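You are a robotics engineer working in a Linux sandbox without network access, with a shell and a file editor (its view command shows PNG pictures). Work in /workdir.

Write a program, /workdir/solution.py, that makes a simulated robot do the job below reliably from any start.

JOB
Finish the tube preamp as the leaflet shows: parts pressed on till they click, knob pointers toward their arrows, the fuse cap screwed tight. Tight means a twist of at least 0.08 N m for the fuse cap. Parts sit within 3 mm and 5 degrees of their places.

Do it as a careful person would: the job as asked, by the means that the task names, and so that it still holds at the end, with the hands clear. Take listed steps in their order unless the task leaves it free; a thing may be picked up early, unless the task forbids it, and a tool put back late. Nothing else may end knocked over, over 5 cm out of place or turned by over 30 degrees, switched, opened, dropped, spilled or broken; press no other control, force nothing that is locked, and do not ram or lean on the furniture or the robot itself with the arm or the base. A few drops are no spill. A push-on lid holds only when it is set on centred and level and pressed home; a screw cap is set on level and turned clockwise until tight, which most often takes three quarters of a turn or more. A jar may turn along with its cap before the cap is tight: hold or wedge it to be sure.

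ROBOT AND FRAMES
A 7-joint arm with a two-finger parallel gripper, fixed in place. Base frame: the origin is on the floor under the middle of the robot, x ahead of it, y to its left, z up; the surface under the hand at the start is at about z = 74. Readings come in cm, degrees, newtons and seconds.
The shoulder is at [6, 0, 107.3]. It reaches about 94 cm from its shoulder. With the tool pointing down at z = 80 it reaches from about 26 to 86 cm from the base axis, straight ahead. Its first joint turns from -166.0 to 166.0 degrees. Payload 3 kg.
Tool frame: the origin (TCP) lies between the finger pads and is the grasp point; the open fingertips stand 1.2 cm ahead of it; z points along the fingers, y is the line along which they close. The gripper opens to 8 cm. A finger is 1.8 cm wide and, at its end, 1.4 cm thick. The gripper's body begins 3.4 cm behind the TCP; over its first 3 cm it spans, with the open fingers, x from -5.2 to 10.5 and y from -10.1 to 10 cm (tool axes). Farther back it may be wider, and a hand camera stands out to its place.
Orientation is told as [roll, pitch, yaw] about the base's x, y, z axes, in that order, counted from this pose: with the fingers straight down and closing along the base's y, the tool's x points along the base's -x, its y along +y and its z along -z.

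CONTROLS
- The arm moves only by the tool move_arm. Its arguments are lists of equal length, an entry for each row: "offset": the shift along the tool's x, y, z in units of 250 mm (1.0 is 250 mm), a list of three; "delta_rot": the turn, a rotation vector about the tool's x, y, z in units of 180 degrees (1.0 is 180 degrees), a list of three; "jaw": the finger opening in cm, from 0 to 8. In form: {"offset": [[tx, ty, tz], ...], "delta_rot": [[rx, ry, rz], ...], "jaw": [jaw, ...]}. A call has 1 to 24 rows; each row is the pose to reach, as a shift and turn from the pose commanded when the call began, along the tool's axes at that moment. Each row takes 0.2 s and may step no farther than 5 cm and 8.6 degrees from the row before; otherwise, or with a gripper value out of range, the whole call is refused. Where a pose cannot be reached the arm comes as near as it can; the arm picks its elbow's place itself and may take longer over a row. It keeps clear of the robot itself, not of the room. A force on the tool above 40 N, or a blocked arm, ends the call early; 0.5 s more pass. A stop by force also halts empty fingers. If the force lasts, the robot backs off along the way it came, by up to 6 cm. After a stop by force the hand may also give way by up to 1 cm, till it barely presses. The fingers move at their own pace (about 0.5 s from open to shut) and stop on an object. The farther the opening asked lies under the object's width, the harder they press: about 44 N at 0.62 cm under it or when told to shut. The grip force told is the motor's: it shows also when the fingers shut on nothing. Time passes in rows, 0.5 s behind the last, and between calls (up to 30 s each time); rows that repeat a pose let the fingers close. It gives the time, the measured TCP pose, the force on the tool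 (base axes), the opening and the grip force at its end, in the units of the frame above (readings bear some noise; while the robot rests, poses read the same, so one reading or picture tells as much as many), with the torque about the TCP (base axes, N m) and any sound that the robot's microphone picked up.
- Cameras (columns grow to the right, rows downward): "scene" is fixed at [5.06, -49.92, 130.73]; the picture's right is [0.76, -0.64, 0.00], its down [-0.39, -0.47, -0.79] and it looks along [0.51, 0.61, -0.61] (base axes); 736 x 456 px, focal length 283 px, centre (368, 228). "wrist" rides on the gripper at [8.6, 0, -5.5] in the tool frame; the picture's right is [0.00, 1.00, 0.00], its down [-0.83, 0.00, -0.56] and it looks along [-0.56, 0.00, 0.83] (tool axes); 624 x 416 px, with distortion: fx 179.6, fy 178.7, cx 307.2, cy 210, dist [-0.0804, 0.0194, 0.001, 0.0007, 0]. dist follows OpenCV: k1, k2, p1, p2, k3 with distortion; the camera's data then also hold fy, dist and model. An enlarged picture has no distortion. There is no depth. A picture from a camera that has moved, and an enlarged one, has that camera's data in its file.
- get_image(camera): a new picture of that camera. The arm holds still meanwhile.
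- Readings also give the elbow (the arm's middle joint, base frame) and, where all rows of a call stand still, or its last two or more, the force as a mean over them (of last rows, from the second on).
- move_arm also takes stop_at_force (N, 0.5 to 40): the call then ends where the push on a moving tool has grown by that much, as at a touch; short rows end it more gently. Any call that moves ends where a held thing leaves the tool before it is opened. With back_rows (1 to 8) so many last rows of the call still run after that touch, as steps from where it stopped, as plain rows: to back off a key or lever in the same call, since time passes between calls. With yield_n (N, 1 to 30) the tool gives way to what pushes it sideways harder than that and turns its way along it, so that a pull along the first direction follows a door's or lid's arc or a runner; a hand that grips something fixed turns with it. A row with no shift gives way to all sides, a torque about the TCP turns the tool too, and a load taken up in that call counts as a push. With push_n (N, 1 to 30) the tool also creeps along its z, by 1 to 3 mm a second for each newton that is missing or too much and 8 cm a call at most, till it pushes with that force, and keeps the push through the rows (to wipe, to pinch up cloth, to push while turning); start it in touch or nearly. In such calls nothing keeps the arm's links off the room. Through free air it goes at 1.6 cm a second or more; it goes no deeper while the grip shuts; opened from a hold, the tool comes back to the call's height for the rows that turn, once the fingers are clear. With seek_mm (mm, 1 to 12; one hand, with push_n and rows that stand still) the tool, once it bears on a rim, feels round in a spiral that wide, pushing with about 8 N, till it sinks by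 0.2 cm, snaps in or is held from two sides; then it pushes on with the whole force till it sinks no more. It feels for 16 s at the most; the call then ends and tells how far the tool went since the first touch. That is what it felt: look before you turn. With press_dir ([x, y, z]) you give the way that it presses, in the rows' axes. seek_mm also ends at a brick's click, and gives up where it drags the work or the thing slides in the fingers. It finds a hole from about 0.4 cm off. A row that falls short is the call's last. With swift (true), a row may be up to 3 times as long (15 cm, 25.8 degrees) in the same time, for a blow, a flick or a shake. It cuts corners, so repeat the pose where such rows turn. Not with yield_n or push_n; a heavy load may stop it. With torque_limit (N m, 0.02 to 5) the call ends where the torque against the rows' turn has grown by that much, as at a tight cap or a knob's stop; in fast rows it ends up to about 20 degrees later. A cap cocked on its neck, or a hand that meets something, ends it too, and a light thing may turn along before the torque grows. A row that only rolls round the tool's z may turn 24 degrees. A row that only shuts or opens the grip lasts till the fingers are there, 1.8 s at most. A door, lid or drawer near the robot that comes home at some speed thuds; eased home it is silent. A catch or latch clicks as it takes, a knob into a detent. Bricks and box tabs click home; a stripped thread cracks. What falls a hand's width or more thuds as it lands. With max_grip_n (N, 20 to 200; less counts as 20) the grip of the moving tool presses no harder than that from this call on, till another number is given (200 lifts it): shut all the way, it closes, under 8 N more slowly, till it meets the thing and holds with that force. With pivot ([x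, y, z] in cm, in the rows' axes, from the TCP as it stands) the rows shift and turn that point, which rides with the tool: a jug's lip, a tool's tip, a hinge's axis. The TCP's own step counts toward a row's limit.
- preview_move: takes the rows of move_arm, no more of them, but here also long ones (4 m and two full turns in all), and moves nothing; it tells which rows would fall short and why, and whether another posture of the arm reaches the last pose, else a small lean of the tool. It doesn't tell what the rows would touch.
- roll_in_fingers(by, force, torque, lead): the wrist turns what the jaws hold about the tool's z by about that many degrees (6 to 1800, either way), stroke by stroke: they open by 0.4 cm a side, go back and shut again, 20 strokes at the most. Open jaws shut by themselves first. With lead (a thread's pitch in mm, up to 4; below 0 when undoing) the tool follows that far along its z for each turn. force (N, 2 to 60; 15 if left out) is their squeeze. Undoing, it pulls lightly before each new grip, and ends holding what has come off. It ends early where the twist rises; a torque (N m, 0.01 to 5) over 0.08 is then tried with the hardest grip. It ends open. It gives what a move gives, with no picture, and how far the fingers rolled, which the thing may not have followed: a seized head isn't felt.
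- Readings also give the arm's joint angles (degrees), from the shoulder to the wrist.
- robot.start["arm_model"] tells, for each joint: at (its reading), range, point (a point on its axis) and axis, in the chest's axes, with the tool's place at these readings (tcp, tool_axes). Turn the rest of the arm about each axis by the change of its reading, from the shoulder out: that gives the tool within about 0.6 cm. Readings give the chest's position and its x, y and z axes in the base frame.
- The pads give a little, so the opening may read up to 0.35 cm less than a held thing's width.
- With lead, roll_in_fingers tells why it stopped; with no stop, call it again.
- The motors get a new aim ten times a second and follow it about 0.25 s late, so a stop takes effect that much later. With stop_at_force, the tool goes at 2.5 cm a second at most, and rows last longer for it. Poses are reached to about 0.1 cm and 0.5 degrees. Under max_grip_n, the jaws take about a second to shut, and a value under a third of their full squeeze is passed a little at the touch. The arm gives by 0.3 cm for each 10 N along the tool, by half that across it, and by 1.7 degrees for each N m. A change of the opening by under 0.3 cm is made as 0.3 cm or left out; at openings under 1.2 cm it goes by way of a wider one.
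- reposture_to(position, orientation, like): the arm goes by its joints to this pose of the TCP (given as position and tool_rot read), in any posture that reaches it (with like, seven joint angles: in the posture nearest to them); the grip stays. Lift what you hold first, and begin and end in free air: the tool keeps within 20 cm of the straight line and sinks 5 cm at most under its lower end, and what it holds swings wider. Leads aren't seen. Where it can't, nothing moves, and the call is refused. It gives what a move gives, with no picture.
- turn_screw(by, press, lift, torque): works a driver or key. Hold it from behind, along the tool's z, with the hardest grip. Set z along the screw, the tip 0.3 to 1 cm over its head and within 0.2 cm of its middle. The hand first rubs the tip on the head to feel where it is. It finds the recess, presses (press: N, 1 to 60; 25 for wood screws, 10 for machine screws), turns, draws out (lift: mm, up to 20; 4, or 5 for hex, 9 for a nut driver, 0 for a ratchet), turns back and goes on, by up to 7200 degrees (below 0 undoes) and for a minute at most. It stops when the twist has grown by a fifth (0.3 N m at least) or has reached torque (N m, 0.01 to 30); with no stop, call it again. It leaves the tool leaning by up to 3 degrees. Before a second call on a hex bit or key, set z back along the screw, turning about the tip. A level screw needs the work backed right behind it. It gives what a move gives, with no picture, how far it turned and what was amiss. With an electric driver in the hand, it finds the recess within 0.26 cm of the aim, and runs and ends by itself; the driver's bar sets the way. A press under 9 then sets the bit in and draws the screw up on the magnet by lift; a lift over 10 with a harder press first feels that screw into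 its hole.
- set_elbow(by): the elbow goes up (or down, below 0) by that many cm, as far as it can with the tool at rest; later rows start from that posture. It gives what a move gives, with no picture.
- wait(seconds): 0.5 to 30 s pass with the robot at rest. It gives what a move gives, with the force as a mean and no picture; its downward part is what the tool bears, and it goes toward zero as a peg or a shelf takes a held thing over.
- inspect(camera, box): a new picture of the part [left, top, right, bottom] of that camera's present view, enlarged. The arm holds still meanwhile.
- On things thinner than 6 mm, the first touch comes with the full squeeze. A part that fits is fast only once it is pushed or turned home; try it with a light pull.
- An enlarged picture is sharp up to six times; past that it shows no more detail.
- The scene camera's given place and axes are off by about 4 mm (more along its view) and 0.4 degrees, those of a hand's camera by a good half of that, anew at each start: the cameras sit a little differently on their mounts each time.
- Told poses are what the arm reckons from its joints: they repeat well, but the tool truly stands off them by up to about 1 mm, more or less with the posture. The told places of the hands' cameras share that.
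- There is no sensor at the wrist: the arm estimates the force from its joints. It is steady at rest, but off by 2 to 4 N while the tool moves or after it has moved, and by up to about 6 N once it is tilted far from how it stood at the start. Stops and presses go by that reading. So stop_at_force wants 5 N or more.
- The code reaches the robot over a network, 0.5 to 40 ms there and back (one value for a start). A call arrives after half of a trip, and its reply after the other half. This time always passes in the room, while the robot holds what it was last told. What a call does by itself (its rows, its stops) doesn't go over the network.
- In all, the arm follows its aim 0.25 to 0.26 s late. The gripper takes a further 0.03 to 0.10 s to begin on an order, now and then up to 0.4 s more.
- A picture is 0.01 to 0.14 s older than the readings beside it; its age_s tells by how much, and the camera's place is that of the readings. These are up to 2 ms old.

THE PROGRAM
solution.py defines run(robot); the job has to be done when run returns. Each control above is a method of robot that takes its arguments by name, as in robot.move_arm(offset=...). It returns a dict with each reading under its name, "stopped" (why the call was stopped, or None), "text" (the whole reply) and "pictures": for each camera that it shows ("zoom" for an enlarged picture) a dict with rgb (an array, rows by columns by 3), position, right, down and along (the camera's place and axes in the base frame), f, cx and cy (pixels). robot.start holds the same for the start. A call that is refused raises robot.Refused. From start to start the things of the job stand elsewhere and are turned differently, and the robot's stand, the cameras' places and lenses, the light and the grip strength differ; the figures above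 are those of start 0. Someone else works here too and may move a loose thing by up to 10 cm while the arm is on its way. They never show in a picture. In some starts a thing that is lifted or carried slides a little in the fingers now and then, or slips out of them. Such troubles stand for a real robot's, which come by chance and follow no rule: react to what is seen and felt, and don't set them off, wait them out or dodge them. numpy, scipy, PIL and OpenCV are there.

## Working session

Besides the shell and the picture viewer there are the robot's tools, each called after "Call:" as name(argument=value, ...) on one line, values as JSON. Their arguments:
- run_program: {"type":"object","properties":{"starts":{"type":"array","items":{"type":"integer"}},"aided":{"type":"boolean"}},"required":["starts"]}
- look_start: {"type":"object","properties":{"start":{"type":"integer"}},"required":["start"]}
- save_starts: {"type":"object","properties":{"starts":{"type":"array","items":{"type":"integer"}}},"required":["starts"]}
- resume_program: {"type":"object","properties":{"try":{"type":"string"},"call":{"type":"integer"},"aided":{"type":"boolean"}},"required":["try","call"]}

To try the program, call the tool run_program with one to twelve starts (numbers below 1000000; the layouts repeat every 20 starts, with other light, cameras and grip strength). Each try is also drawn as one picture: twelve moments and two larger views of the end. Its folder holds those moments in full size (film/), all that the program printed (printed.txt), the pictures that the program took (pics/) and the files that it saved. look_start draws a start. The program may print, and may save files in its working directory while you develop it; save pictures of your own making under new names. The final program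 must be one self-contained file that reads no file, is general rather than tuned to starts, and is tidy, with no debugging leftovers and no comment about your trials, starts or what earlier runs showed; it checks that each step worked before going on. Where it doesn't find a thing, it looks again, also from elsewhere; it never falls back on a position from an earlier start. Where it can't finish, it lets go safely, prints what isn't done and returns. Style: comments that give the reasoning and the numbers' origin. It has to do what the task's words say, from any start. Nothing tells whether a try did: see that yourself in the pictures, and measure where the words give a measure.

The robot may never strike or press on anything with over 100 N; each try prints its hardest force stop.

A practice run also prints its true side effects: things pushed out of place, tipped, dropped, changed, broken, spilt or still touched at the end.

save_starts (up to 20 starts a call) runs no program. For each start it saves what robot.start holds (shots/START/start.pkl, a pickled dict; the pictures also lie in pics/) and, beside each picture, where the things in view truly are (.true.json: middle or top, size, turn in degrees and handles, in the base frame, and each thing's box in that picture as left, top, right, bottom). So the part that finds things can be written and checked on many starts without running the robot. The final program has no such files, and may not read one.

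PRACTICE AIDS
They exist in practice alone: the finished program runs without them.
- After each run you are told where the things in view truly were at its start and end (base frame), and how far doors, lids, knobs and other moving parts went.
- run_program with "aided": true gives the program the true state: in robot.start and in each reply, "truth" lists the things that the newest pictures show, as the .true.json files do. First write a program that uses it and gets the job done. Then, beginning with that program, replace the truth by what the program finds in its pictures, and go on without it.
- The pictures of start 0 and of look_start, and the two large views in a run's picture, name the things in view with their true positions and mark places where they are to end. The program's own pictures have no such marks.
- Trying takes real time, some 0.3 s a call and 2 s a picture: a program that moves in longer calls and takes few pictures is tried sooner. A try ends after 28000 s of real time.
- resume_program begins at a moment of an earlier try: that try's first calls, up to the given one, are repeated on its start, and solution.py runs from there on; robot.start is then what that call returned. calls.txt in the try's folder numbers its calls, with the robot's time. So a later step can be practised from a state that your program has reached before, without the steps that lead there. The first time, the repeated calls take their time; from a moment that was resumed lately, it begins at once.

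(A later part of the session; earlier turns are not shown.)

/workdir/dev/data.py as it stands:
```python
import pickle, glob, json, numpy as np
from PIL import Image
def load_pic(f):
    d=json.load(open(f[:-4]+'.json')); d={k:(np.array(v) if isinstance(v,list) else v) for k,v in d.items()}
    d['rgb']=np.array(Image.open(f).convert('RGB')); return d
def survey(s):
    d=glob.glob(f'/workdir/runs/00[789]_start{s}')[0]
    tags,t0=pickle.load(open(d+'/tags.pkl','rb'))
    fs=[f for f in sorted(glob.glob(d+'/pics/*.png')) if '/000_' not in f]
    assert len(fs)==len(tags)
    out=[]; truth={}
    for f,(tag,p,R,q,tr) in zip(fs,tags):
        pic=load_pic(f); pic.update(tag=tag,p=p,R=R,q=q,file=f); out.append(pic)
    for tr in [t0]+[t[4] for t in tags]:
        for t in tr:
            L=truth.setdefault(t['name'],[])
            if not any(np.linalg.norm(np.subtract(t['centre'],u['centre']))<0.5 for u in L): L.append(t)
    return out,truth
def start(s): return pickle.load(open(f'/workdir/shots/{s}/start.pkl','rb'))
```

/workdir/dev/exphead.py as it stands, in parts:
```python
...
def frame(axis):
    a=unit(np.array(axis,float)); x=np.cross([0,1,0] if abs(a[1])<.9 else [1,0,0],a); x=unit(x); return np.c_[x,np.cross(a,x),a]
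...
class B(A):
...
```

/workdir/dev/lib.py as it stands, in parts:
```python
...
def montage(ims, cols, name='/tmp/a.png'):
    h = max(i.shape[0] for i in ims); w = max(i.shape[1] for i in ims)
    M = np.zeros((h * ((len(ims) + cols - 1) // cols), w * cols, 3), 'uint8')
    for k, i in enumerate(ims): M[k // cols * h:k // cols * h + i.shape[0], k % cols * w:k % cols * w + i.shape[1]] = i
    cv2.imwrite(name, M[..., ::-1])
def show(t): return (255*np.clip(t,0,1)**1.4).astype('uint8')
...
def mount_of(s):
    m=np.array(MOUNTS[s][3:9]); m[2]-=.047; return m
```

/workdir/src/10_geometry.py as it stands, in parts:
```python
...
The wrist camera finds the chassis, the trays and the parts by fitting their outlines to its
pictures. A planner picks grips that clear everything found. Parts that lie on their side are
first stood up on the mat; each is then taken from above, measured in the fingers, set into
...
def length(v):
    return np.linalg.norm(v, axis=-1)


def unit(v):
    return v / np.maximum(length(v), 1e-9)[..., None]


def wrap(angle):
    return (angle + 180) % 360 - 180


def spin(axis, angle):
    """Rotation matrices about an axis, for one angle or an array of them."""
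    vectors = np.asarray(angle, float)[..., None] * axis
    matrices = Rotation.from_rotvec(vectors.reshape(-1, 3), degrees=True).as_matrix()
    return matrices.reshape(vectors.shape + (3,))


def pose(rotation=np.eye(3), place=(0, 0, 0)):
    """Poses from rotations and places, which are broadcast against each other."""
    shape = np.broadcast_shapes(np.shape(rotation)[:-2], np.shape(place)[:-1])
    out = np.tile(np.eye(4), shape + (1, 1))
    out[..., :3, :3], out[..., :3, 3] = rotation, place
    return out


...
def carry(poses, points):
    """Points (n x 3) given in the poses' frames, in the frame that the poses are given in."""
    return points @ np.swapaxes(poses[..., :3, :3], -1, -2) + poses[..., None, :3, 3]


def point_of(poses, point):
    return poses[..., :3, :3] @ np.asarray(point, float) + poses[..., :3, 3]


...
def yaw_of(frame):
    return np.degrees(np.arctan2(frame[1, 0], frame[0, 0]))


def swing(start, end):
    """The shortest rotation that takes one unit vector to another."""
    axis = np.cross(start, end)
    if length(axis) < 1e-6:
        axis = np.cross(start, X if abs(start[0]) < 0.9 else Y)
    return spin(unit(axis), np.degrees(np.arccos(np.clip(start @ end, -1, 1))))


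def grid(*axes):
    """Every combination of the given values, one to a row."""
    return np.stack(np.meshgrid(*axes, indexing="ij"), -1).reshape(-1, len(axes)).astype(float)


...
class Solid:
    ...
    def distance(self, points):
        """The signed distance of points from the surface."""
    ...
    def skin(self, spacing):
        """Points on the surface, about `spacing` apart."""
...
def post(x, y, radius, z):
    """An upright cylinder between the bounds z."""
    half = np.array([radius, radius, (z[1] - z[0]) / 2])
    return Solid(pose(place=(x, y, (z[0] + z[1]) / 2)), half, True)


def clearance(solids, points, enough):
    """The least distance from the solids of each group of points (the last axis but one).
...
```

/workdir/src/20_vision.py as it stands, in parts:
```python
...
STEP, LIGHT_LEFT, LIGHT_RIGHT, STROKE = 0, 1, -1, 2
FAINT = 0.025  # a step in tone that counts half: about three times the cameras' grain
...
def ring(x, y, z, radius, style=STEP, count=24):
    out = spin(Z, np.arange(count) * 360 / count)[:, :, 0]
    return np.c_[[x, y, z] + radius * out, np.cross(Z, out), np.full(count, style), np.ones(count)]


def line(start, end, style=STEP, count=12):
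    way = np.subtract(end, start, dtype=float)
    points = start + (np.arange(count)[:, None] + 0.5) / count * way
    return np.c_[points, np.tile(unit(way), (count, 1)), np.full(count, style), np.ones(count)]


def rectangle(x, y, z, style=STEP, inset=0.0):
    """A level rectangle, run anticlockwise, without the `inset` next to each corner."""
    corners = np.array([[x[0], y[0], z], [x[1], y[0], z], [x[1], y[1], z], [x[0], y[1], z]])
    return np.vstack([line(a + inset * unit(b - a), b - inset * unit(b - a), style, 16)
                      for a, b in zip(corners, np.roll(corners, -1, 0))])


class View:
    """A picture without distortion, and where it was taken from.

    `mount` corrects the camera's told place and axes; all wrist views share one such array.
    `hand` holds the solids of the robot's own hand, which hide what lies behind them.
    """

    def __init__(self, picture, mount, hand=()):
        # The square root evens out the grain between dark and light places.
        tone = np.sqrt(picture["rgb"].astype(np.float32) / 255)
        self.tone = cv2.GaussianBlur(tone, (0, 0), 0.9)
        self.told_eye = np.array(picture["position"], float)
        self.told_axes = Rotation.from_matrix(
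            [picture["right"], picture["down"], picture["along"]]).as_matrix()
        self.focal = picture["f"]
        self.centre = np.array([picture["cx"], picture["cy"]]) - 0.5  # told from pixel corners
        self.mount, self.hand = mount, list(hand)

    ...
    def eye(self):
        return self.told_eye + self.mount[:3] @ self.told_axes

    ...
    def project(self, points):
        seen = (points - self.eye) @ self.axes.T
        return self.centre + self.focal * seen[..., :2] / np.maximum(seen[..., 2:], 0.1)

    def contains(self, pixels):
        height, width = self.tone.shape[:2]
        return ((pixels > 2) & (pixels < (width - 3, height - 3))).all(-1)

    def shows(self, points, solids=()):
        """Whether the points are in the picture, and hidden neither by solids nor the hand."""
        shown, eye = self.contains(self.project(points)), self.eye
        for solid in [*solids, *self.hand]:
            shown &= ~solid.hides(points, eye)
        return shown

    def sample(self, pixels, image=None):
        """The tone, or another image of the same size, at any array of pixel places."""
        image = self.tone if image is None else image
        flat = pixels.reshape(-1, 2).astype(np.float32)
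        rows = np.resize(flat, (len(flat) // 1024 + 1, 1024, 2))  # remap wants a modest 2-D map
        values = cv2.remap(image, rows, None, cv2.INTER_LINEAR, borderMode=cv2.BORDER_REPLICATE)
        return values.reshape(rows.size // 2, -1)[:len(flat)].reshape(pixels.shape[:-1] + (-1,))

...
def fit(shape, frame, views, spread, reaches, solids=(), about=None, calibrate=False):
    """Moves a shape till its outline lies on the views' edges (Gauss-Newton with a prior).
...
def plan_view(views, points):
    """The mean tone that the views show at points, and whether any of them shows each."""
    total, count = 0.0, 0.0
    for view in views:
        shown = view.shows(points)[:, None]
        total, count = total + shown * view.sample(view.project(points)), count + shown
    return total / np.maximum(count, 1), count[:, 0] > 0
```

View /tmp/a.png

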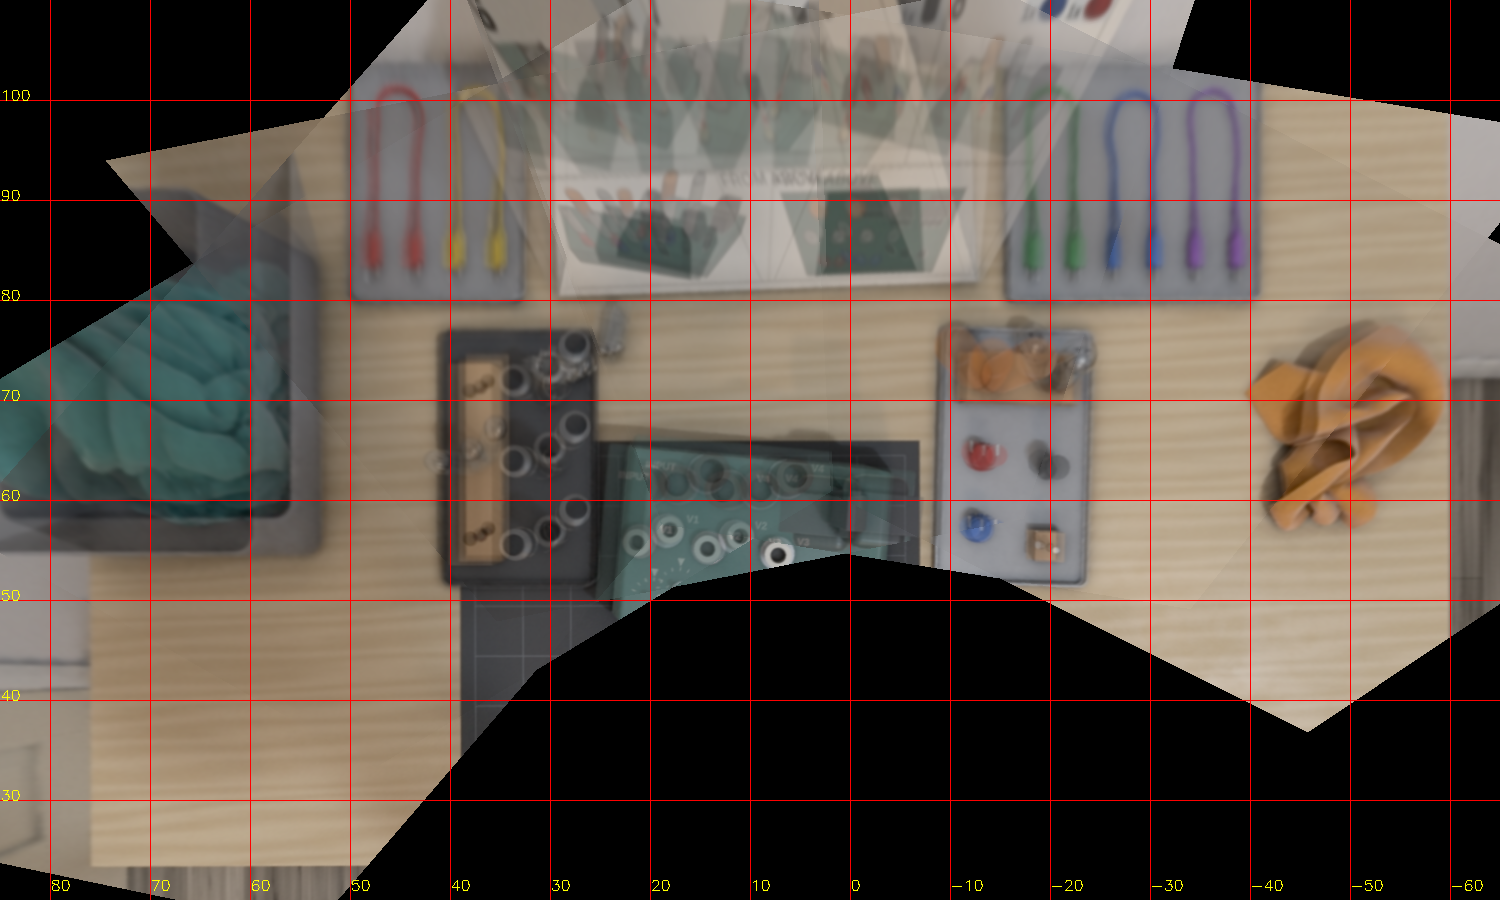

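```bash
cd /workdir; cat > /tmp/t1.py <<'E'
exec(open('/workdir/dev/lib.py').read())
acc=[]
xs,ys=np.arange(45,-45,-.1),np.arange(75,-75,-.1); G=grid(xs,ys,[0])
for s in range(0,20,2):
    pics,T=data.survey(s); m=mount_of(s); t=T['tube tray'][0]
    F=pose(spin(Z,t['yaw']+90),[*t['centre'][:2],74])@pose(place=(0,-25,0))
    V=[View(p,m) for p in pics if p['tag']=='over']; im,ok=plan_view(V,carry(F,G))
    V=[View(data.start(s)['pictures']['scene'],np.zeros(6))]; im2,ok2=plan_view(V,carry(F,G))
    im=np.where(ok[:,None],im,np.where(ok2[:,None],im2,np.nan)); acc.append(im.astype(np.float16))
M=np.nanmedian(np.array(acc,np.float32),0).reshape(len(xs),len(ys),3); im=show(np.nan_to_num(M)).copy()
for p in [(-30,50),(-25,10),(25,35),(5,56),(-8,46),(0,-58),(25,0),(18,0),(10,0),(-43,0)]: print(p,M[int((45-p[0])*10),int((75-p[1])*10)])
for x in range(-40,45,10): cv2.line(im,(0,(45-x)*10),(1500,(45-x)*10),(255,0,0),1); cv2.putText(im,str(x),(0,(45-x)*10),0,.5,(255,255,0))
for y in range(-70,75,10): cv2.line(im,((75-y)*10,0),((75-y)*10,900),(255,0,0),1); cv2.putText(im,str(y),((75-y)*10,890),0,.5,(255,255,0))
pics,T=data.survey(3); f=[p for p in pics if p['tag']=='over']
montage([im,np.hstack([f[2]['rgb'],f[4]['rgb']])],1)
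E
python3 /tmp/t1.py 2>&1 | grep -v -i warn
```

```text
(-30, 50) [0.72 0.64 0.52]
(-25, 10) [0.41 0.41 0.42]
(25, 35) [0.57 0.47 0.45]
(5, 56) [0.34 0.49 0.48]
(-8, 46) [0.49 0.48 0.45]
(0, -58) [0.69 0.54 0.39]
(25, 0) [0.79 0.76 0.71]
(18, 0) [0.62 0.57 0.5 ]
(10, 0) [0.68 0.63 0.53]
(-43, 0) [0.62 0.57 0.53]
```

View /tmp/a.png

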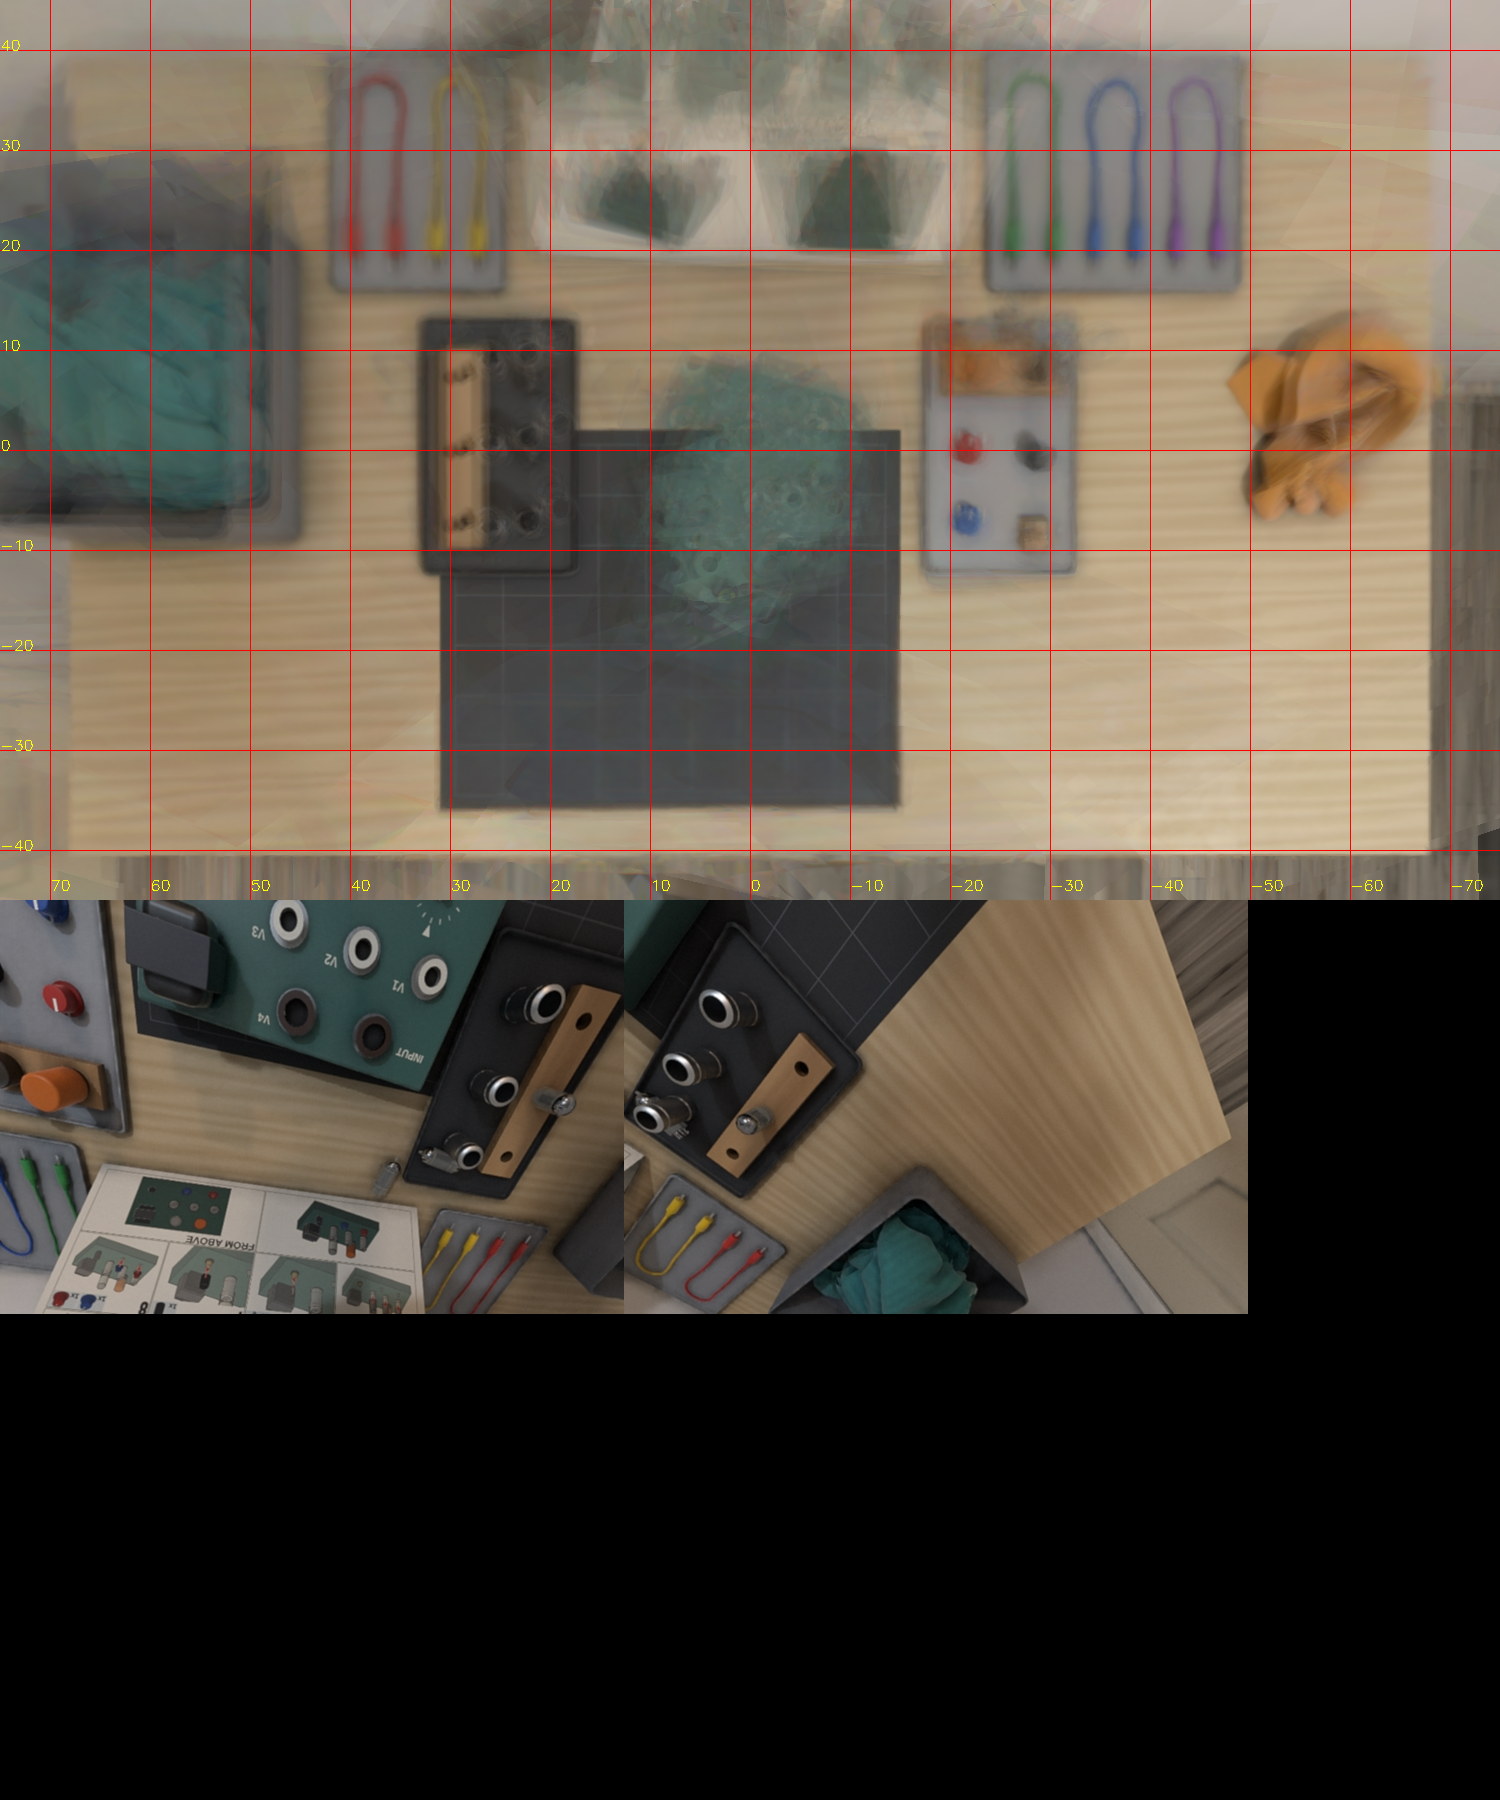

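```bash
cd /workdir; cat > src/30_shapes.py <<'E'
# ---------------------------------------------------------------------------------------------
# What the things look like. Sizes and tones were measured in the cameras' pictures, and the
# heights of the flat tops by touch.
# ---------------------------------------------------------------------------------------------

TABLE = 74.0  # the height of the bench top; the fixtures' frames lie in it
DECK = 4.8  # the top of the chassis
TRAY_FLOOR, TRAY_RIM, RACK = 0.5, 1.1, 1.9

WOOD, BEECH, TEAL = (0.72, 0.65, 0.54), (0.69, 0.58, 0.47), (0.43, 0.53, 0.51)
BLACK, DARK, GREY = (0.27, 0.27, 0.27), (0.36, 0.36, 0.36), (0.55, 0.55, 0.55)
PALE, WHITE = (0.67, 0.67, 0.68), (0.79, 0.76, 0.72)
ORANGE, RED, BLUE = (0.72, 0.51, 0.33), (0.68, 0.36, 0.37), (0.39, 0.50, 0.68)
GLASS, BROWN = (0.54, 0.53, 0.50), (0.35, 0.31, 0.29)


@dataclass(eq=False)
class Fixture:
    """A thing that stands flat on the bench, or the bench itself.

    `patches` (x bounds, y bounds, tone) paint it as seen from above, at the height `level`.
    """
    name: str
    level: float
    patches: list
    edges: list
    solids: list
    middle = np.zeros(3)

    def outline(self, eye):
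        return np.vstack(self.edges)


def square(x, y, half, tone):
    return (x - half, x + half), (y - half, y + half), tone


def tray(name, tone, racks, stains=()):
    """A tray of 25 x 15 with a rim 0.6 thick, and wooden racks in it."""
    rims = [box((-12.5, 12.5), y, (0, TRAY_RIM)) for y in ((-7.5, -6.9), (6.9, 7.5))]
    rims += [box(x, (-7.5, 7.5), (0, TRAY_RIM)) for x in ((-12.5, -11.9), (11.9, 12.5))]
    return Fixture(
        name, RACK - 0.4,
        [((-12.5, 12.5), (-7.5, 7.5), tone), *[(x, y, BEECH) for x, y in racks], *stains],
        [rectangle((-12.5, 12.5), (-7.5, 7.5), TRAY_RIM - 0.2, inset=1),
         *[rectangle(x, y, RACK, inset=0.2) for x, y in racks]],
        [box((-12.5, 12.5), (-7.5, 7.5), (0, TRAY_FLOOR)), *rims,
         *[box(x, y, (0, RACK)) for x, y in racks]])


TUBE_TRAY = tray("tube tray", DARK, [((-10.2, 9.2), (1.3, 5.7))])
FITTINGS_TRAY = tray("fittings tray", PALE, [((5.1, 9.9), (-6, 5.9)), ((-10, -7), (-4.9, -1.9))],
                     [square(-7, 3.2, 1.2, BLUE), square(0, 3.2, 1.2, RED),
                      square(7.5, 3.2, 1.5, ORANGE), square(-1, -3.4, 1.1, DARK),
                      square(7.5, -3.4, 1.4, DARK)])

# The bench's x runs toward the wall. The mat is a mere print; the bin, the two trays of patch
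# leads and the cloth belong to the bench's furniture and are only kept clear of.
MAT = (-36, 2), (-15, 31)
BIN = (-9.2, 21), (45, 68)
LEAD_TRAYS = [((15.7, 39.5), (24.3, 42.2)), ((15.7, 39.5), (-49.2, -23.3))]
BENCH = Fixture(
    "bench", 0.0,
    [((-40, 40), (-68, 68), WOOD), (*MAT, DARK), (*BIN, TEAL), ((19, 40), (-21, 21), WHITE),
     *[(x, y, GREY) for x, y in LEAD_TRAYS], ((-12, 12), (18, 32), DARK),
     ((-12, 12), (-32, -18), PALE), ((-13, 7), (-10, 10), TEAL), ((-5, 12), (-65, -50), ORANGE)],
    [rectangle(*MAT, 0, LIGHT_RIGHT), line((-40.5, -68, 0), (-40.5, 68, 0), count=24),
     *[rectangle(x, y, 0.5, inset=1) for x, y in LEAD_TRAYS]],
    [box((-40.5, 40.5), (-68, 68), (-4, 0)), box((40.5, 50), (-150, 150), (-4, 150)),
     box((-10, 22), (44, 69), (0, 13)), box((-8, 15), (-68, -47), (0, 7)),
     *[box(x, y, (0, 1.4)) for x, y in LEAD_TRAYS]])

# The leaflet is 42 wide and leans back by 27 degrees from its foot, which is its frame's y axis.
LEAFLET = Fixture(
    "leaflet", 0.2,
    [((-2.5, 1.5), (-23, 23), WOOD), ((0, 1.5), (-21, 21), WHITE)],
    [line((0, -21, 0.2), (0, 21, 0.2), count=30)],
    [box((-0.1, 12), (-21.2, 21.2), (-6, 30)).at(pose(spin(Y, 27)))])

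# Sockets in the chassis frame, whose y runs toward the back, where the dials' arrows are.
V1, V2, V3, V4, INPUT = (-10, 0), (-4, 0), (2, 0), (0, 5.3), (-7, 5.3)
HOLDER, GAIN, LEVEL = (9.5, -4), (-8.5, -5), (-0.5, -5)


def dial(x, y):
    """The 13 ticks that are printed round a knob's shaft."""
    middle = np.array([x, y, DECK])
    return [line(middle + 1.68 * out, middle + 1.88 * out, STROKE, 2)
            for out in spin(Z, np.linspace(-135, 135, 13)) @ Y]


CHASSIS = Fixture(
    "chassis", DECK,
    [((-15.5, 15.5), (-10.3, 10.3), GREY), ((-13.4, 13.4), (-8.2, 8.2), TEAL),
     square(9.5, 4.3, 2.9, BLACK), square(*HOLDER, 0.9, BLACK),
     *[square(*at, 1.5, BROWN) for at in (INPUT, V4)],
     *[square(*at, 1.3, WHITE) for at in (V1, V2, V3)]],
    [rectangle((-13.36, 13.36), (-8.17, 8.17), DECK, inset=0.5) * ([1] * 7 + [0.3]),
     *[ring(*at, DECK + 1.06, radius, style) for at in (V1, V2, V3)
       for radius, style in ((1.14, LIGHT_LEFT), (0.64, LIGHT_RIGHT))],
     *[ring(*at, DECK + 1.35, radius, style) for at in (INPUT, V4)
       for radius, style in ((1.565, STEP), (0.99, LIGHT_RIGHT))],
     ring(*HOLDER, DECK + 1.8, 0.67, LIGHT_LEFT), ring(*HOLDER, DECK + 1.8, 0.32, LIGHT_RIGHT, 16),
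     *dial(*GAIN), *dial(*LEVEL)],
    [box((-13.5, 13.5), (-8.25, 8.25), (0, DECK)), box((6.2, 13), (1, 7.6), (0, DECK + 5)),
     *[post(*at, 1.2, (0, DECK + 1.06)) for at in (V1, V2, V3)],
     *[post(*at, 1.6, (0, DECK + 1.35)) for at in (INPUT, V4)],
     post(*HOLDER, 0.7, (0, DECK + 1.8)), *[post(*at, 0.5, (0, DECK + 1.4)) for at in (GAIN, LEVEL)]])


@dataclass(eq=False)
class Kind:
    """A kind of part: a body of revolution about its z axis, with its foot at the origin."""
    name: str
    profile: list  # (height, radius) from the foot to the top, without the pins
    rings: list  # (height, radius, style) of the circles that show on its surface
    paint: list  # (height, tone) of places on its side that have a colour of their own
    holds: tuple  # the heights at which the fingers may take it, the best first
    rim: float  # the height of its foot over the deck where it meets its socket
    home: float  # the same, once it is home
    pins: tuple = (0, 0)  # their length and the radius of their circle
    pointer: bool = False  # whether a white stripe runs along +y on its top

    def __post_init__(self):
        self.heights, self.radii = np.array(self.profile, float).T
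        self.height, self.radius = self.heights[-1], self.radii.max()
        self.middle = Z * self.height / 2
        self.width = 2 * self.radius_at(self.holds[0])
        self.solids = [post(0, 0, max(r0, r1), (h0, h1))
                       for (h0, r0), (h1, r1) in zip(self.profile, self.profile[1:]) if h1 > h0]
        if self.pins[0]:
            self.solids.append(post(0, 0, self.pins[1], (0, self.pins[0])))
        self.skin = np.vstack([solid.skin(1.2) for solid in self.solids])

    def radius_at(self, height):
        rising = self.heights + 1e-4 * np.arange(len(self.heights))
        return np.interp(height, rising, self.radii, 0, 0)

    def outline(self, eye):
        """The silhouette and the rings that an eye sees; both are in the part's frame."""
        corners = np.c_[self.heights, self.radii]
        runs = np.diff(corners, axis=0)
        normals = unit(np.c_[-runs[:, 1], runs[:, 0]])  # along the axis, and outward
        bearing, away = np.degrees(np.arctan2(eye[1], eye[0])), max(length(eye[:2]), 1e-6)
        rows = [ring(0, 0, *mark) for mark in self.rings]
        # A corner of the profile is on the silhouette where just one of its faces shows.
        for (height, radius), faces in zip(corners[1:-1], zip(normals, normals[1:])):
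            circle = ring(0, 0, height, radius)
            sight = eye - circle[:, :3]
            outward = (sight[:, :2] * circle[:, :2]).sum(1) / radius
            below, above = (n[0] * sight[:, 2] + n[1] * outward > 0 for n in faces)
            rows.append(circle[below != above] * ([1] * 7 + [min(radius, 1)]))
        # A face is on it along the two lines where the sight grazes it.
        for corner, run, normal in zip(corners, runs, normals):
            count = int(run[0] / 0.22)
            if count == 0:
                continue
            height, radius = (corner + run * (np.arange(count)[:, None] + 0.5) / count).T
            cosine = (radius + normal[0] * (height - eye[2]) / normal[1]) / away
            for side in (1, -1):
                out = spin(Z, bearing + side * np.degrees(np.arccos(np.clip(cosine, -1, 1)))) @ X
                rows.append(np.c_[radius[:, None] * out + height[:, None] * Z,
                                  unit(run[1] * out + run[0] * Z), np.full(count, STEP),
                                  np.ones(count)][np.abs(cosine) < 0.95])
        if self.pointer:
            rows += [line((x, 0.25, self.height), (x, 0.95, self.height), style, 8)
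                     for x, style in ((0.09, LIGHT_LEFT), (-0.09, LIGHT_RIGHT))]
        rows = np.vstack(rows)
        # Points are dropped where their line of sight runs through the body.
        steps = np.array([0.15, 0.3, 0.6, 1, 1.5, 2.2, 3, 4, 5.5])[:, None]
        sight = rows[:, None, :3] + steps * unit(eye - rows[:, :3])[:, None]
        return rows[(length(sight[..., :2]) > self.radius_at(sight[..., 2]) - 0.04).all(1)]


def dome(height, radius, top):
    angles = np.radians([0, 25, 50, 75, 90])
    return list(zip(height + (top - height) * np.sin(angles), radius * np.cos(angles)))


def knob(name, tone):
    return Kind(name, [(0, 0), (0, 1.45), (0.3, 1.45), (0.3, 1.1), (2, 1.03), (2, 0)],
                [(0.3, 1.45, STEP), (2, 1.03, STEP)], [(0.8, tone), (1.5, tone)],
                holds=(1.9, 1.4), rim=1.4, home=0.2, pointer=True)


TRANSFORMER = Kind(
    "transformer",
    [(1.1, 0), (1.1, 1.6), (1.9, 1.6), (1.9, 1.71), (6, 1.71), (6.25, 1.58), (6.4, 1.25), (6.4, 0)],
    [(1.9, 1.71, STEP)], [(2.8, ORANGE), (4, ORANGE), (5.2, ORANGE)],
    holds=(5.3, 4.2), rim=1.35, home=0.26, pins=(1.1, 0.9))
LARGE_TUBE = Kind(
    "large tube", [(1.1, 0), (1.1, 1.59), (3.05, 1.59), (3.05, 1.49), *dome(7.05, 1.49, 8.45)],
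    [(3.05, 1.5, STEP), (7.05, 1.49, STEP)], [(2, BROWN), (4.5, GLASS), (5.7, GLASS)],
    holds=(6.3, 5), rim=1.35, home=0.26, pins=(1.1, 0.9))
SMALL_TUBE = Kind(
    "small tube", [(0.7, 0), (0.7, 1.05), *dome(4.35, 1.05, 5.3)],
    [(4.35, 1.05, STEP), (1.52, 1.02, STROKE), (4, 1.02, STROKE)],
    [(1.9, GLASS), (2.7, GLASS), (3.5, GLASS)],
    holds=(3.7, 3.1, 2.4), rim=1.06, home=0.36, pins=(0.7, 0.57))
SHIELD = Kind(
    "shield", [(0, 0), (0, 1.32), (5.55, 1.32), (5.8, 0.915), (5.8, 0)],
    [(5.55, 1.32, LIGHT_LEFT), (5.8, 0.915, LIGHT_RIGHT), (1.4, 1.34, STROKE), (4.7, 1.34, STROKE)],
    [], holds=(4.7, 3.8, 2.8), rim=1.06, home=0.13)
FUSE = Kind(
    "fuse", [(0, 0), (0, 0.3), (3.2, 0.3), (3.2, 0)],
    [(3.2, 0.3, STEP), (2.58, 0.3, STEP), (0.62, 0.3, STEP)], [],
    holds=(3.3,), rim=1.8, home=0.0)
FUSE_CAP = Kind(
    "fuse cap", [(0, 0), (0, 1.11), (3.15, 1.11), (3.15, 0)], [], [(1, BLACK), (2.2, BLACK)],
    holds=(2.6, 1.9), rim=1.8, home=0.9)
GAIN_KNOB, LEVEL_KNOB = knob("gain knob", RED), knob("level knob", BLUE)
E
cat > src/40_finding.py <<'E'
# ---------------------------------------------------------------------------------------------
# Finding things of which the place is not known yet
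# ---------------------------------------------------------------------------------------------

def features(tone):
    """Lightness and two hues. The hues count threefold: the light changes them least."""
    red, green, blue = np.moveaxis(np.asarray(tone, np.float32), -1, 0)
    return np.stack([(red + green + blue) / 3, 3 * (red - green), 3 * (green - blue)], -1)


def match_fixture(fixture, views, centre, span, step, yaws):
    """Correlates a fixture's painting with a plan view, within `span` of the centre pose.

    Returns the best pose and its normalised correlation; what no view shows adds nothing to it.
    """
    extent = np.hypot(*np.abs([patch[:2] for patch in fixture.patches]).max((0, 2)))
    inner, border = int(span / step), int(extent / step) + 1
    ticks = step * np.arange(-inner - border, inner + border + 1)
    tone, shown = plan_view(views, carry(centre, grid(ticks, ticks, [fixture.level])))
    shown = shown.reshape(len(ticks), len(ticks), 1).astype(np.float32)
    plan = features(tone).reshape(len(ticks), len(ticks), 3) * shown
    cells = grid(ticks[inner:-inner], ticks[inner:-inner], [0]).reshape(2 * border + 1, -1, 3)

    def total(image, kernel):
        return cv2.matchTemplate(np.float32(image), np.float32(kernel), cv2.TM_CCORR)

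    best = centre, -1.0
    for yaw in yaws:
        x, y, _ = np.moveaxis(cells @ spin(Z, yaw), -1, 0)
        painting = np.zeros(cells.shape)
        for (x0, x1), (y0, y1), colour in fixture.patches:
            painting[(x0 < x) & (x < x1) & (y0 < y) & (y < y1)] = colour
        mask = painting[..., :1] > 0
        painting = features(painting)
        painting = (painting - painting[mask[..., 0]].mean(0)) * mask
        count = np.maximum(total(shown, mask), 1)
        product, scatter = total(plan, painting), total((plan ** 2).sum(2), mask)
        for channel in range(3):
            level = total(plan[..., channel], mask)
            product -= level * total(shown, painting[..., channel]) / count
            scatter -= level ** 2 / count
        energy = (painting ** 2).sum()
        # The floor under the scatter keeps a blank place from matching by its grain.
        score = product / np.sqrt(energy * np.maximum(scatter, 0.2 * energy))
        cell = np.unravel_index(score.argmax(), score.shape)
        if score[cell] > best[1]:
            place = step * (np.array([*cell, inner]) - inner)
            best = centre @ pose(spin(Z, yaw), place), float(score[cell])
    return best


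def colour_match(kind, view, middles, axes):
    """How well (0 to 1) a view shows a kind's own colours, for parts at these places."""
    if not kind.paint:
        return np.ones(len(middles))
    sight = unit(view.eye - middles)
    facing = unit(sight - (sight * axes).sum(1, keepdims=True) * axes)
    match = 0.0
    for height, tone in kind.paint:
        spots = middles + (height - kind.height / 2) * axes + kind.radius_at(height) * facing
        seen, known = features(view.sample(view.project(spots)) / view.light), features(tone)
        # Shade changes the lightness by a third or so, but hardly the hue for each unit of it.
        hue = length(seen[:, 1:] / (seen[:, :1] + 0.1) - known[1:] / (known[0] + 0.1))
        shade = np.log((seen[:, 0] + 0.1) / (known[0] + 0.1))
        match += np.exp(-(hue / (0.3 + 0.2 * length(known[1:]))) ** 2 - (shade / 0.45) ** 2)
    return match / len(kind.paint)


class Spotter:
    """Scores many guesses of a part's place and axis at once, against several views."""

    def __init__(self, kind, views, solids):
        self.kind, self.views, self.solids = kind, views, solids
        # Outlines of 32 points for every 10 degrees between the axis and the line of sight,
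        # flattened to complex numbers: along the axis as it appears, and across it.
        places, tangents = [], []
        for turn in spin(Y, np.arange(0.01, 181, 10)):
            rows = kind.outline(kind.middle + 30 * turn @ Z)
            share = np.cumsum(rows[:, 7])
            rows = rows[np.searchsorted(share, (np.arange(32) + 0.5) / 32 * share[-1])]
            flat = -turn @ X + 1j * Y
            places.append((rows[:, :3] - kind.middle) @ flat)
            tangents.append(rows[:, 3:6] @ flat)
        self.places, self.tangents = np.complex64(places), np.complex64(tangents)
        self.fields = []

    def sharpen(self, blur):
        """Maps the direction of the edges in each view, smeared over `blur` cm.

        An edge is told by its doubled angle, so that its two senses count alike.
        """
        self.fields = []
        for view in self.views:
            dx, dy = (cv2.Sobel(view.tone, cv2.CV_32F, *way) / 4 for way in ((1, 0), (0, 1)))
            doubled = -((dx + 1j * dy) ** 2).mean(2)
            doubled /= np.abs(doubled) + FAINT ** 2
            pixels = blur * view.focal / abs((view.eye[2] - TABLE) / view.axes[2, 2])
            field = np.float32(np.dstack([doubled.real, doubled.imag]))
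            self.fields.append(cv2.GaussianBlur(field, (0, 0), max(pixels, 0.5)))

    def colour(self, middles, axes):
        """The best match of colour that any view gives."""
        return np.max([colour_match(self.kind, view, middles, axes)
                       * view.contains(view.project(middles)) for view in self.views], 0)

    def score(self, middles, axes):
        total, count = np.zeros(len(middles)), np.zeros(len(middles))
        for view, field in zip(self.views, self.fields):
            sight = unit(view.eye - middles)
            shown = view.shows(middles + self.kind.radius * sight, self.solids)
            middle, axis, sight = middles[shown], axes[shown], sight[shown]
            across = unit(np.cross(axis, sight))
            centre, along, side = (np.complex64(view.project(middle + way) @ (1, 1j))[:, None]
                                   for way in (0, np.cross(sight, across), across))
            along, side = along - centre, side - centre
            entry = np.rint(np.degrees(np.arccos(np.clip((axis * sight).sum(1), -1, 1))) / 10)
            place, tangent = self.places[entry.astype(int)], self.tangents[entry.astype(int)]
            pixels = centre + place.real * along + place.imag * side
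            doubled = (tangent.real * along + tangent.imag * side) ** 2
            found = view.sample(np.stack([pixels.real, pixels.imag], -1), field)
            agreement = found[..., 0] * doubled.real + found[..., 1] * doubled.imag
            agreement = (agreement / (np.abs(doubled) + 1e-6)).mean(1)
            total[shown] += agreement * (0.3 + 0.7 * colour_match(self.kind, view, middle, axis))
            count[shown] += 1
        return total / (count + 0.5)  # what more views agree on counts more


def resting_poses(kind, places, solids):
    """Middles and axes of a part that stands, lies or leans at each of the places (x, y)."""
    floor = floor_under(places, solids)
    axes = [Z, -Z] + [spin(Z, yaw) @ spin(Y, tilt) @ Z
                      for tilt in (72, 90, 108) for yaw in range(0, 360, 20)]
    rises = [(kind.middle - kind.skin).dot(axis_frame).max()
             for axis_frame in (swing(Z, axis)[2] for axis in axes)]
    axes, rises = np.array([Z] + axes), [rises[0] - kind.pins[0]] + rises  # the first is in a rack
    middles = np.vstack([np.c_[places, floor + rise] for rise in rises])
    return middles, np.repeat(axes, len(places), 0)


def floor_under(places, solids):
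    """The height of the highest wide, level top at each place (x, y)."""
    floor = np.full(len(places), TABLE)
    for solid in solids:
        top = solid.frame[2, 3] + solid.half[2]
        if solid.frame[2, 2] > 0.999 and solid.half[:2].min() > 1.4 and not solid.is_round:
            under = solid.distance(np.c_[places, np.full(len(places), top)]) < 0.01
            floor[under] = np.maximum(floor[under], top)
    return floor


def spot_parts(kind, views, centre, span, solids, count=6):
    """The likeliest poses of parts of a kind within `span` of a point, the best first.

    Resting poses on a grid are scored against blurred edges; the best of them then climb to
    sharper edges by random trials in a shrinking cloud.
    """
    step = min(0.6, kind.radius)
    places = grid(*[np.arange(at - span, at + span, step) for at in centre[:2]])
    places = places[length(places - centre[:2]) < span]
    spotter = Spotter(kind, views, solids)
    low = np.c_[places, floor_under(places, solids) + kind.radius]
    free = clearance(solids, low[:, None], 1) > 0.5 * kind.radius
    likely = np.max([spotter.colour(low, np.tile(axis, (len(low), 1))) for axis in (X, Y, Z)], 0)
    places = places[free & (likely > 0.3)]
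    if len(places) == 0:
        return []
    middles, axes = resting_poses(kind, places, solids)
    spotter.sharpen(0.4 * step)
    chunks = np.array_split(np.arange(len(middles)), len(middles) // 20000 + 1)
    scores = np.concatenate([spotter.score(middles[chunk], axes[chunk]) for chunk in chunks])
    chosen = peaks(middles, axes, scores, 10 * count, 1.0, 0.7)
    middles, axes = middles[chosen], axes[chosen]
    random = np.random.default_rng(0)
    for blur, cloud in ((0.15, 0.35), (0.15, 0.25), (0.08, 0.18), (0.08, 0.12), (0.05, 0.07)):
        spotter.sharpen(blur)
        noise = random.normal(size=(2, 100, len(middles), 3)) * cloud
        trials = middles + noise[0], unit(axes + noise[1] * 1.5 / kind.height)
        scores = spotter.score(*[trial.reshape(-1, 3) for trial in trials]).reshape(100, -1)
        best = np.argsort(-scores, 0)[:6], np.arange(len(middles))
        middles, axes = trials[0][best].mean(0), unit(trials[1][best].mean(0))
    scores = spotter.score(middles, axes)
    return [(pose(swing(Z, axes[i]), middles[i] - axes[i] * kind.height / 2), scores[i])
            for i in peaks(middles, axes, scores, count, 1.6 * kind.radius, -2)]


def peaks(middles, axes, scores, count, apart, alike):
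    """The indices of the best scores, without those near a better one with a like axis."""
    chosen, rest = [], np.argsort(-scores)[:400 * count]
    while len(rest) and len(chosen) < count:
        chosen.append(rest[0])
        rest = rest[(length(middles[rest] - middles[rest[0]]) > apart)
                    | (axes[rest] @ axes[rest[0]] < alike)]
    return chosen
E
python3 - <<'E'
import re
p='/workdir/src/20_vision.py'; s=open(p).read()
s=s.replace('''    `hand` holds the solids of the robot's own hand, which hide what lies behind them.
    """

    def __init__(self, picture, mount, hand=()):''','''    `hand` holds the solids of the robot's own hand, which hide what lies behind them.
    `light` is the factor by which the light and the camera tint each channel's tone.
    """

    def __init__(self, picture, mount, hand=(), light=1.0):''').replace("self.mount, self.hand = mount, list(hand)","self.mount, self.hand, self.light = mount, list(hand), light")
open(p,'w').write(s)
E
cat > /tmp/t1.py <<'E'
exec(open('/workdir/dev/lib.py').read())
out={}
for s in range(20):
    pics,T=data.survey(s); m=mount_of(s); t0=time.time()
    t=T['tube tray'][0]; B=pose(spin(Z,t['yaw']+90),[*t['centre'][:2],74])@pose(place=(0,-25,0))
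    F,sc=match_fixture(BENCH,[View(data.start(s)['pictures']['scene'],np.zeros(6))],pose(place=(40,0,74)),70,2,range(0,360,5))
    line_=f'{s} bench {sc:.2f} {(F[:2,3]-B[:2,3]).round(1)} {wrap(yaw_of(F)-yaw_of(B)):.0f} t{time.time()-t0:.1f}'
    V=[View(p,m) for p in pics if p['tag']=='over']
    F,sc=match_fixture(BENCH,V,F,4,.7,range(-6,7))
    F,sc2=fit(BENCH,F,V,[1,1,1e-3,1e-3,1e-3,2],[.6,.4,.25,.15,.1]); line_+=f' -> {sc:.2f} {sc2:.2f} {(F[:2,3]-B[:2,3]).round(1)} {wrap(yaw_of(F)-yaw_of(B)):.1f}'; B=F; out[s]={'bench':F}
    for fx,name,dy,at,span,step,yaws in [(CHASSIS,'preamp chassis',0,(0,0,0),25,.7,range(0,360,5)),(TUBE_TRAY,'tube tray',90,(0,25,0),15,.5,range(-30,31,3)),(FITTINGS_TRAY,'fittings tray',90,(0,-25,0),15,.5,range(-30,31,3)),(LEAFLET,'preamp leaflet',90,(19,0,0),6,.3,range(-10,11))]:
        t=T[name][0]; F,sc=match_fixture(fx,V,B@pose(place=at),span,step,yaws)
        F,sc2=fit(fx,F,V,[1,1,1e-3,1e-3,1e-3,3],[.5,.35,.25,.15,.1,.07],[o.at(F) for o in fx.solids if fx is not LEAFLET]); out[s][fx.name]=F
        line_+=f' | {fx.name[:4]} {sc:.2f} {sc2:.2f} {point_of(np.linalg.inv(F),t["centre"])[:2].round(1)} {wrap(t["yaw"]+dy-yaw_of(F)):.0f}'
    print(line_,f't{time.time()-t0:.1f}')
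pickle.dump(out,open('/workdir/dev/fixtures.pkl','wb'))
E
python3 /tmp/t1.py
```

```text
0 bench 0.70 [0. 1.] 0 t0.7 -> 0.64 0.41 [0.  0.1] 0.0 | chas 0.43 0.65 [-0. -0.] -0 | tube 0.90 0.50 [-0.1 -0. ] 1 | fitt 0.81 0.48 [-0.1  0. ] 0 | leaf 0.79 0.95 [ 9.4 -0.3] 0 t1.9
1 bench 0.65 [0.9 1.6] 0 t0.7 -> 0.64 0.42 [ 0.1 -0.1] -0.0 | chas 0.58 0.69 [0.  0.1] -0 | tube 0.92 0.60 [-0.  0.] 0 | fitt 0.78 0.56 [0.1 0.1] -0 | leaf 0.85 0.90 [9.4 0. ] -0 t1.8
2 bench 0.66 [ 0. -2.] 0 t0.7 -> 0.67 0.40 [ 0.1 -0.2] -0.4 | chas 0.45 0.67 [ 0.1 -0. ] -0 | tube 0.92 0.54 [-0.2  0.1] 1 | fitt 0.81 0.53 [0.  0.1] 1 | leaf 0.76 0.93 [ 9.2 -0.3] -0 t1.8
3 bench 0.64 [0. 0.] 0 t0.6 -> 0.65 0.46 [-0.  0.] 0.1 | chas 0.48 0.70 [ 0. -0.] -0 | tube 0.90 0.53 [-0.1 -0.1] -0 | fitt 0.79 0.49 [-0.1 -0. ] 0 | leaf 0.80 0.94 [9.4 0.1] -0 t1.7
4 bench 0.52 [0.2 0.2] 0 t0.6 -> 0.66 0.33 [0.3 0.3] -0.5 | chas 0.64 0.64 [ 0. -0.] -0 | tube 0.91 0.49 [-0.1 -0.1] -0 | fitt 0.76 0.50 [-0.   0.1] 0 | leaf 0.57 0.74 [9.3 0.1] -0 t1.8
5 bench 0.62 [-2.  0.] 0 t0.7 -> 0.66 0.47 [0.  0.1] 0.0 | chas 0.58 0.65 [-0.  -0.1] 0 | tube 0.90 0.62 [ 0.1 -0. ] 0 | fitt 0.78 0.54 [0.1 0.1] -0 | leaf 0.82 0.87 [9.3 0.1] -0 t1.8
6 bench 0.71 [-1. -1.] 0 t0.7 -> 0.67 0.49 [0.  0.1] 0.0 | chas 0.58 0.82 [-0.  0.] 0 | tube 0.89 0.58 [ 0.1 -0.2] 0 | fitt 0.79 0.48 [-0.1 -0. ] 1 | leaf 0.76 0.93 [9.4 0.2] 0 t1.8
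7 bench 0.67 [0. 0.] 0 t0.7 -> 0.62 0.35 [0.  0.4] -0.0 | chas 0.62 0.70 [-0.  -0.1] -0 | tube 0.87 0.49 [ 0.  -0.3] -0 | fitt 0.79 0.56 [ 0.1 -0. ] -0 | leaf 0.28 0.73 [ 9.4 -0.6] -0 t1.8
8 bench 0.67 [-0.8 -0.8] 0 t0.7 -> 0.65 0.45 [ 0.  -0.2] -0.4 | chas 0.59 0.77 [ 0.1 -0. ] -0 | tube 0.91 0.48 [-0. -0.] 0 | fitt 0.76 0.55 [-0.1  0. ] -0 | leaf 0.81 0.88 [9.2 0.4] 0 t1.8
9 bench 0.66 [2. 0.] 0 t0.6 -> 0.66 0.44 [-0.  0.] -0.0 | chas 0.47 0.73 [0. 0.] 0 | tube 0.90 0.46 [ 0. -0.] 1 | fitt 0.82 0.48 [-0.   0.1] 0 | leaf 0.87 0.90 [9.3 0.1] 0 t1.8
10 bench 0.68 [-1.  0.] 0 t0.7 -> 0.67 0.48 [0.1 0. ] 0.1 | chas 0.59 0.80 [0. 0.] -1 | tube 0.89 0.53 [0. 0.] 0 | fitt 0.78 0.48 [-0.   0.1] 0 | leaf 0.84 0.87 [ 9.2 -0.2] 0 t1.8
11 bench 0.54 [0. 1.] 0 t0.7 -> 0.69 0.50 [ 0.1 -0. ] -0.2 | chas 0.62 0.66 [-0. -0.] -0 | tube 0.92 0.53 [-0.2 -0.1] -0 | fitt 0.76 0.53 [-0.1  0.1] 0 | leaf 0.79 0.89 [ 9.2 -0. ] 0 t1.9
12 bench 0.62 [-1.1 -0.4] 0 t0.7 -> 0.68 0.35 [-0.1  0.1] -0.1 | chas 0.53 0.69 [-0.  -0.1] 0 | tube 0.91 0.62 [-0.1 -0.1] 0 | fitt 0.78 0.51 [ 0. -0.] 0 | leaf 0.85 0.92 [9.3 0.2] -0 t1.8
13 bench 0.68 [1. 1.] 0 t0.7 -> 0.66 0.31 [0.4 0.1] -0.4 | chas 0.62 0.76 [ 0.2 -0. ] 0 | tube 0.91 0.49 [-0.1 -0.2] -0 | fitt 0.77 0.51 [-0.2 -0.1] 0 | leaf 0.84 0.92 [ 9.3 -0. ] -0 t1.9
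14 bench 0.58 [0. 0.] 0 t0.7 -> 0.67 0.42 [0.  0.1] 0.1 | chas 0.46 0.72 [ 0.  -0.1] -0 | tube 0.92 0.49 [-0.1 -0.1] 0 | fitt 0.81 0.45 [-0.1  0. ] 0 | leaf 0.86 0.83 [ 9.3 -0. ] -0 t1.8
15 bench 0.70 [1. 1.] 0 t0.7 -> 0.63 0.53 [0.1 0.1] 0.1 | chas 0.65 0.72 [0.  0.1] 0 | tube 0.92 0.61 [-0.  -0.1] 1 | fitt 0.76 0.54 [ 0. -0.] -0 | leaf 0.30 0.91 [9.2 0.3] 0 t1.8
16 bench 0.64 [0. 1.] 0 t0.7 -> 0.66 0.25 [1.2 0.2] -1.1 | chas 0.61 0.64 [-0.1 -0. ] -0 | tube 0.85 0.48 [-0.2 -0. ] 1 | fitt 0.80 0.53 [-0.1 -0. ] 0 | leaf 0.80 0.76 [ 9.3 -0.3] -0 t1.8
17 bench 0.61 [ 0. -1.] 0 t0.7 -> 0.66 0.39 [ 0.  -0.1] -0.2 | chas 0.52 0.79 [0. 0.] 0 | tube 0.89 0.63 [ 0.  -0.1] 0 | fitt 0.81 0.48 [-0.   0.1] 0 | leaf 0.88 0.92 [9.4 0.2] 0 t1.9
18 bench 0.66 [-0.7 -0.9] 0 t0.7 -> 0.68 0.52 [0.2 0.2] -0.0 | chas 0.49 0.72 [ 0.1 -0.1] -0 | tube 0.90 0.52 [-0.3 -0. ] 0 | fitt 0.76 0.50 [-0.2  0.2] 1 | leaf 0.84 0.84 [ 9.1 -0.2] 0 t1.8
19 bench 0.62 [0.2 0.2] 0 t0.7 -> 0.67 0.47 [-0.   0.1] -0.0 | chas 0.63 0.77 [0.1 0. ] -0 | tube 0.91 0.50 [-0.  -0.1] 1 | fitt 0.76 0.54 [-0.  0.] 0 | leaf 0.84 0.91 [ 9.3 -0.1] 0 t1.9
```

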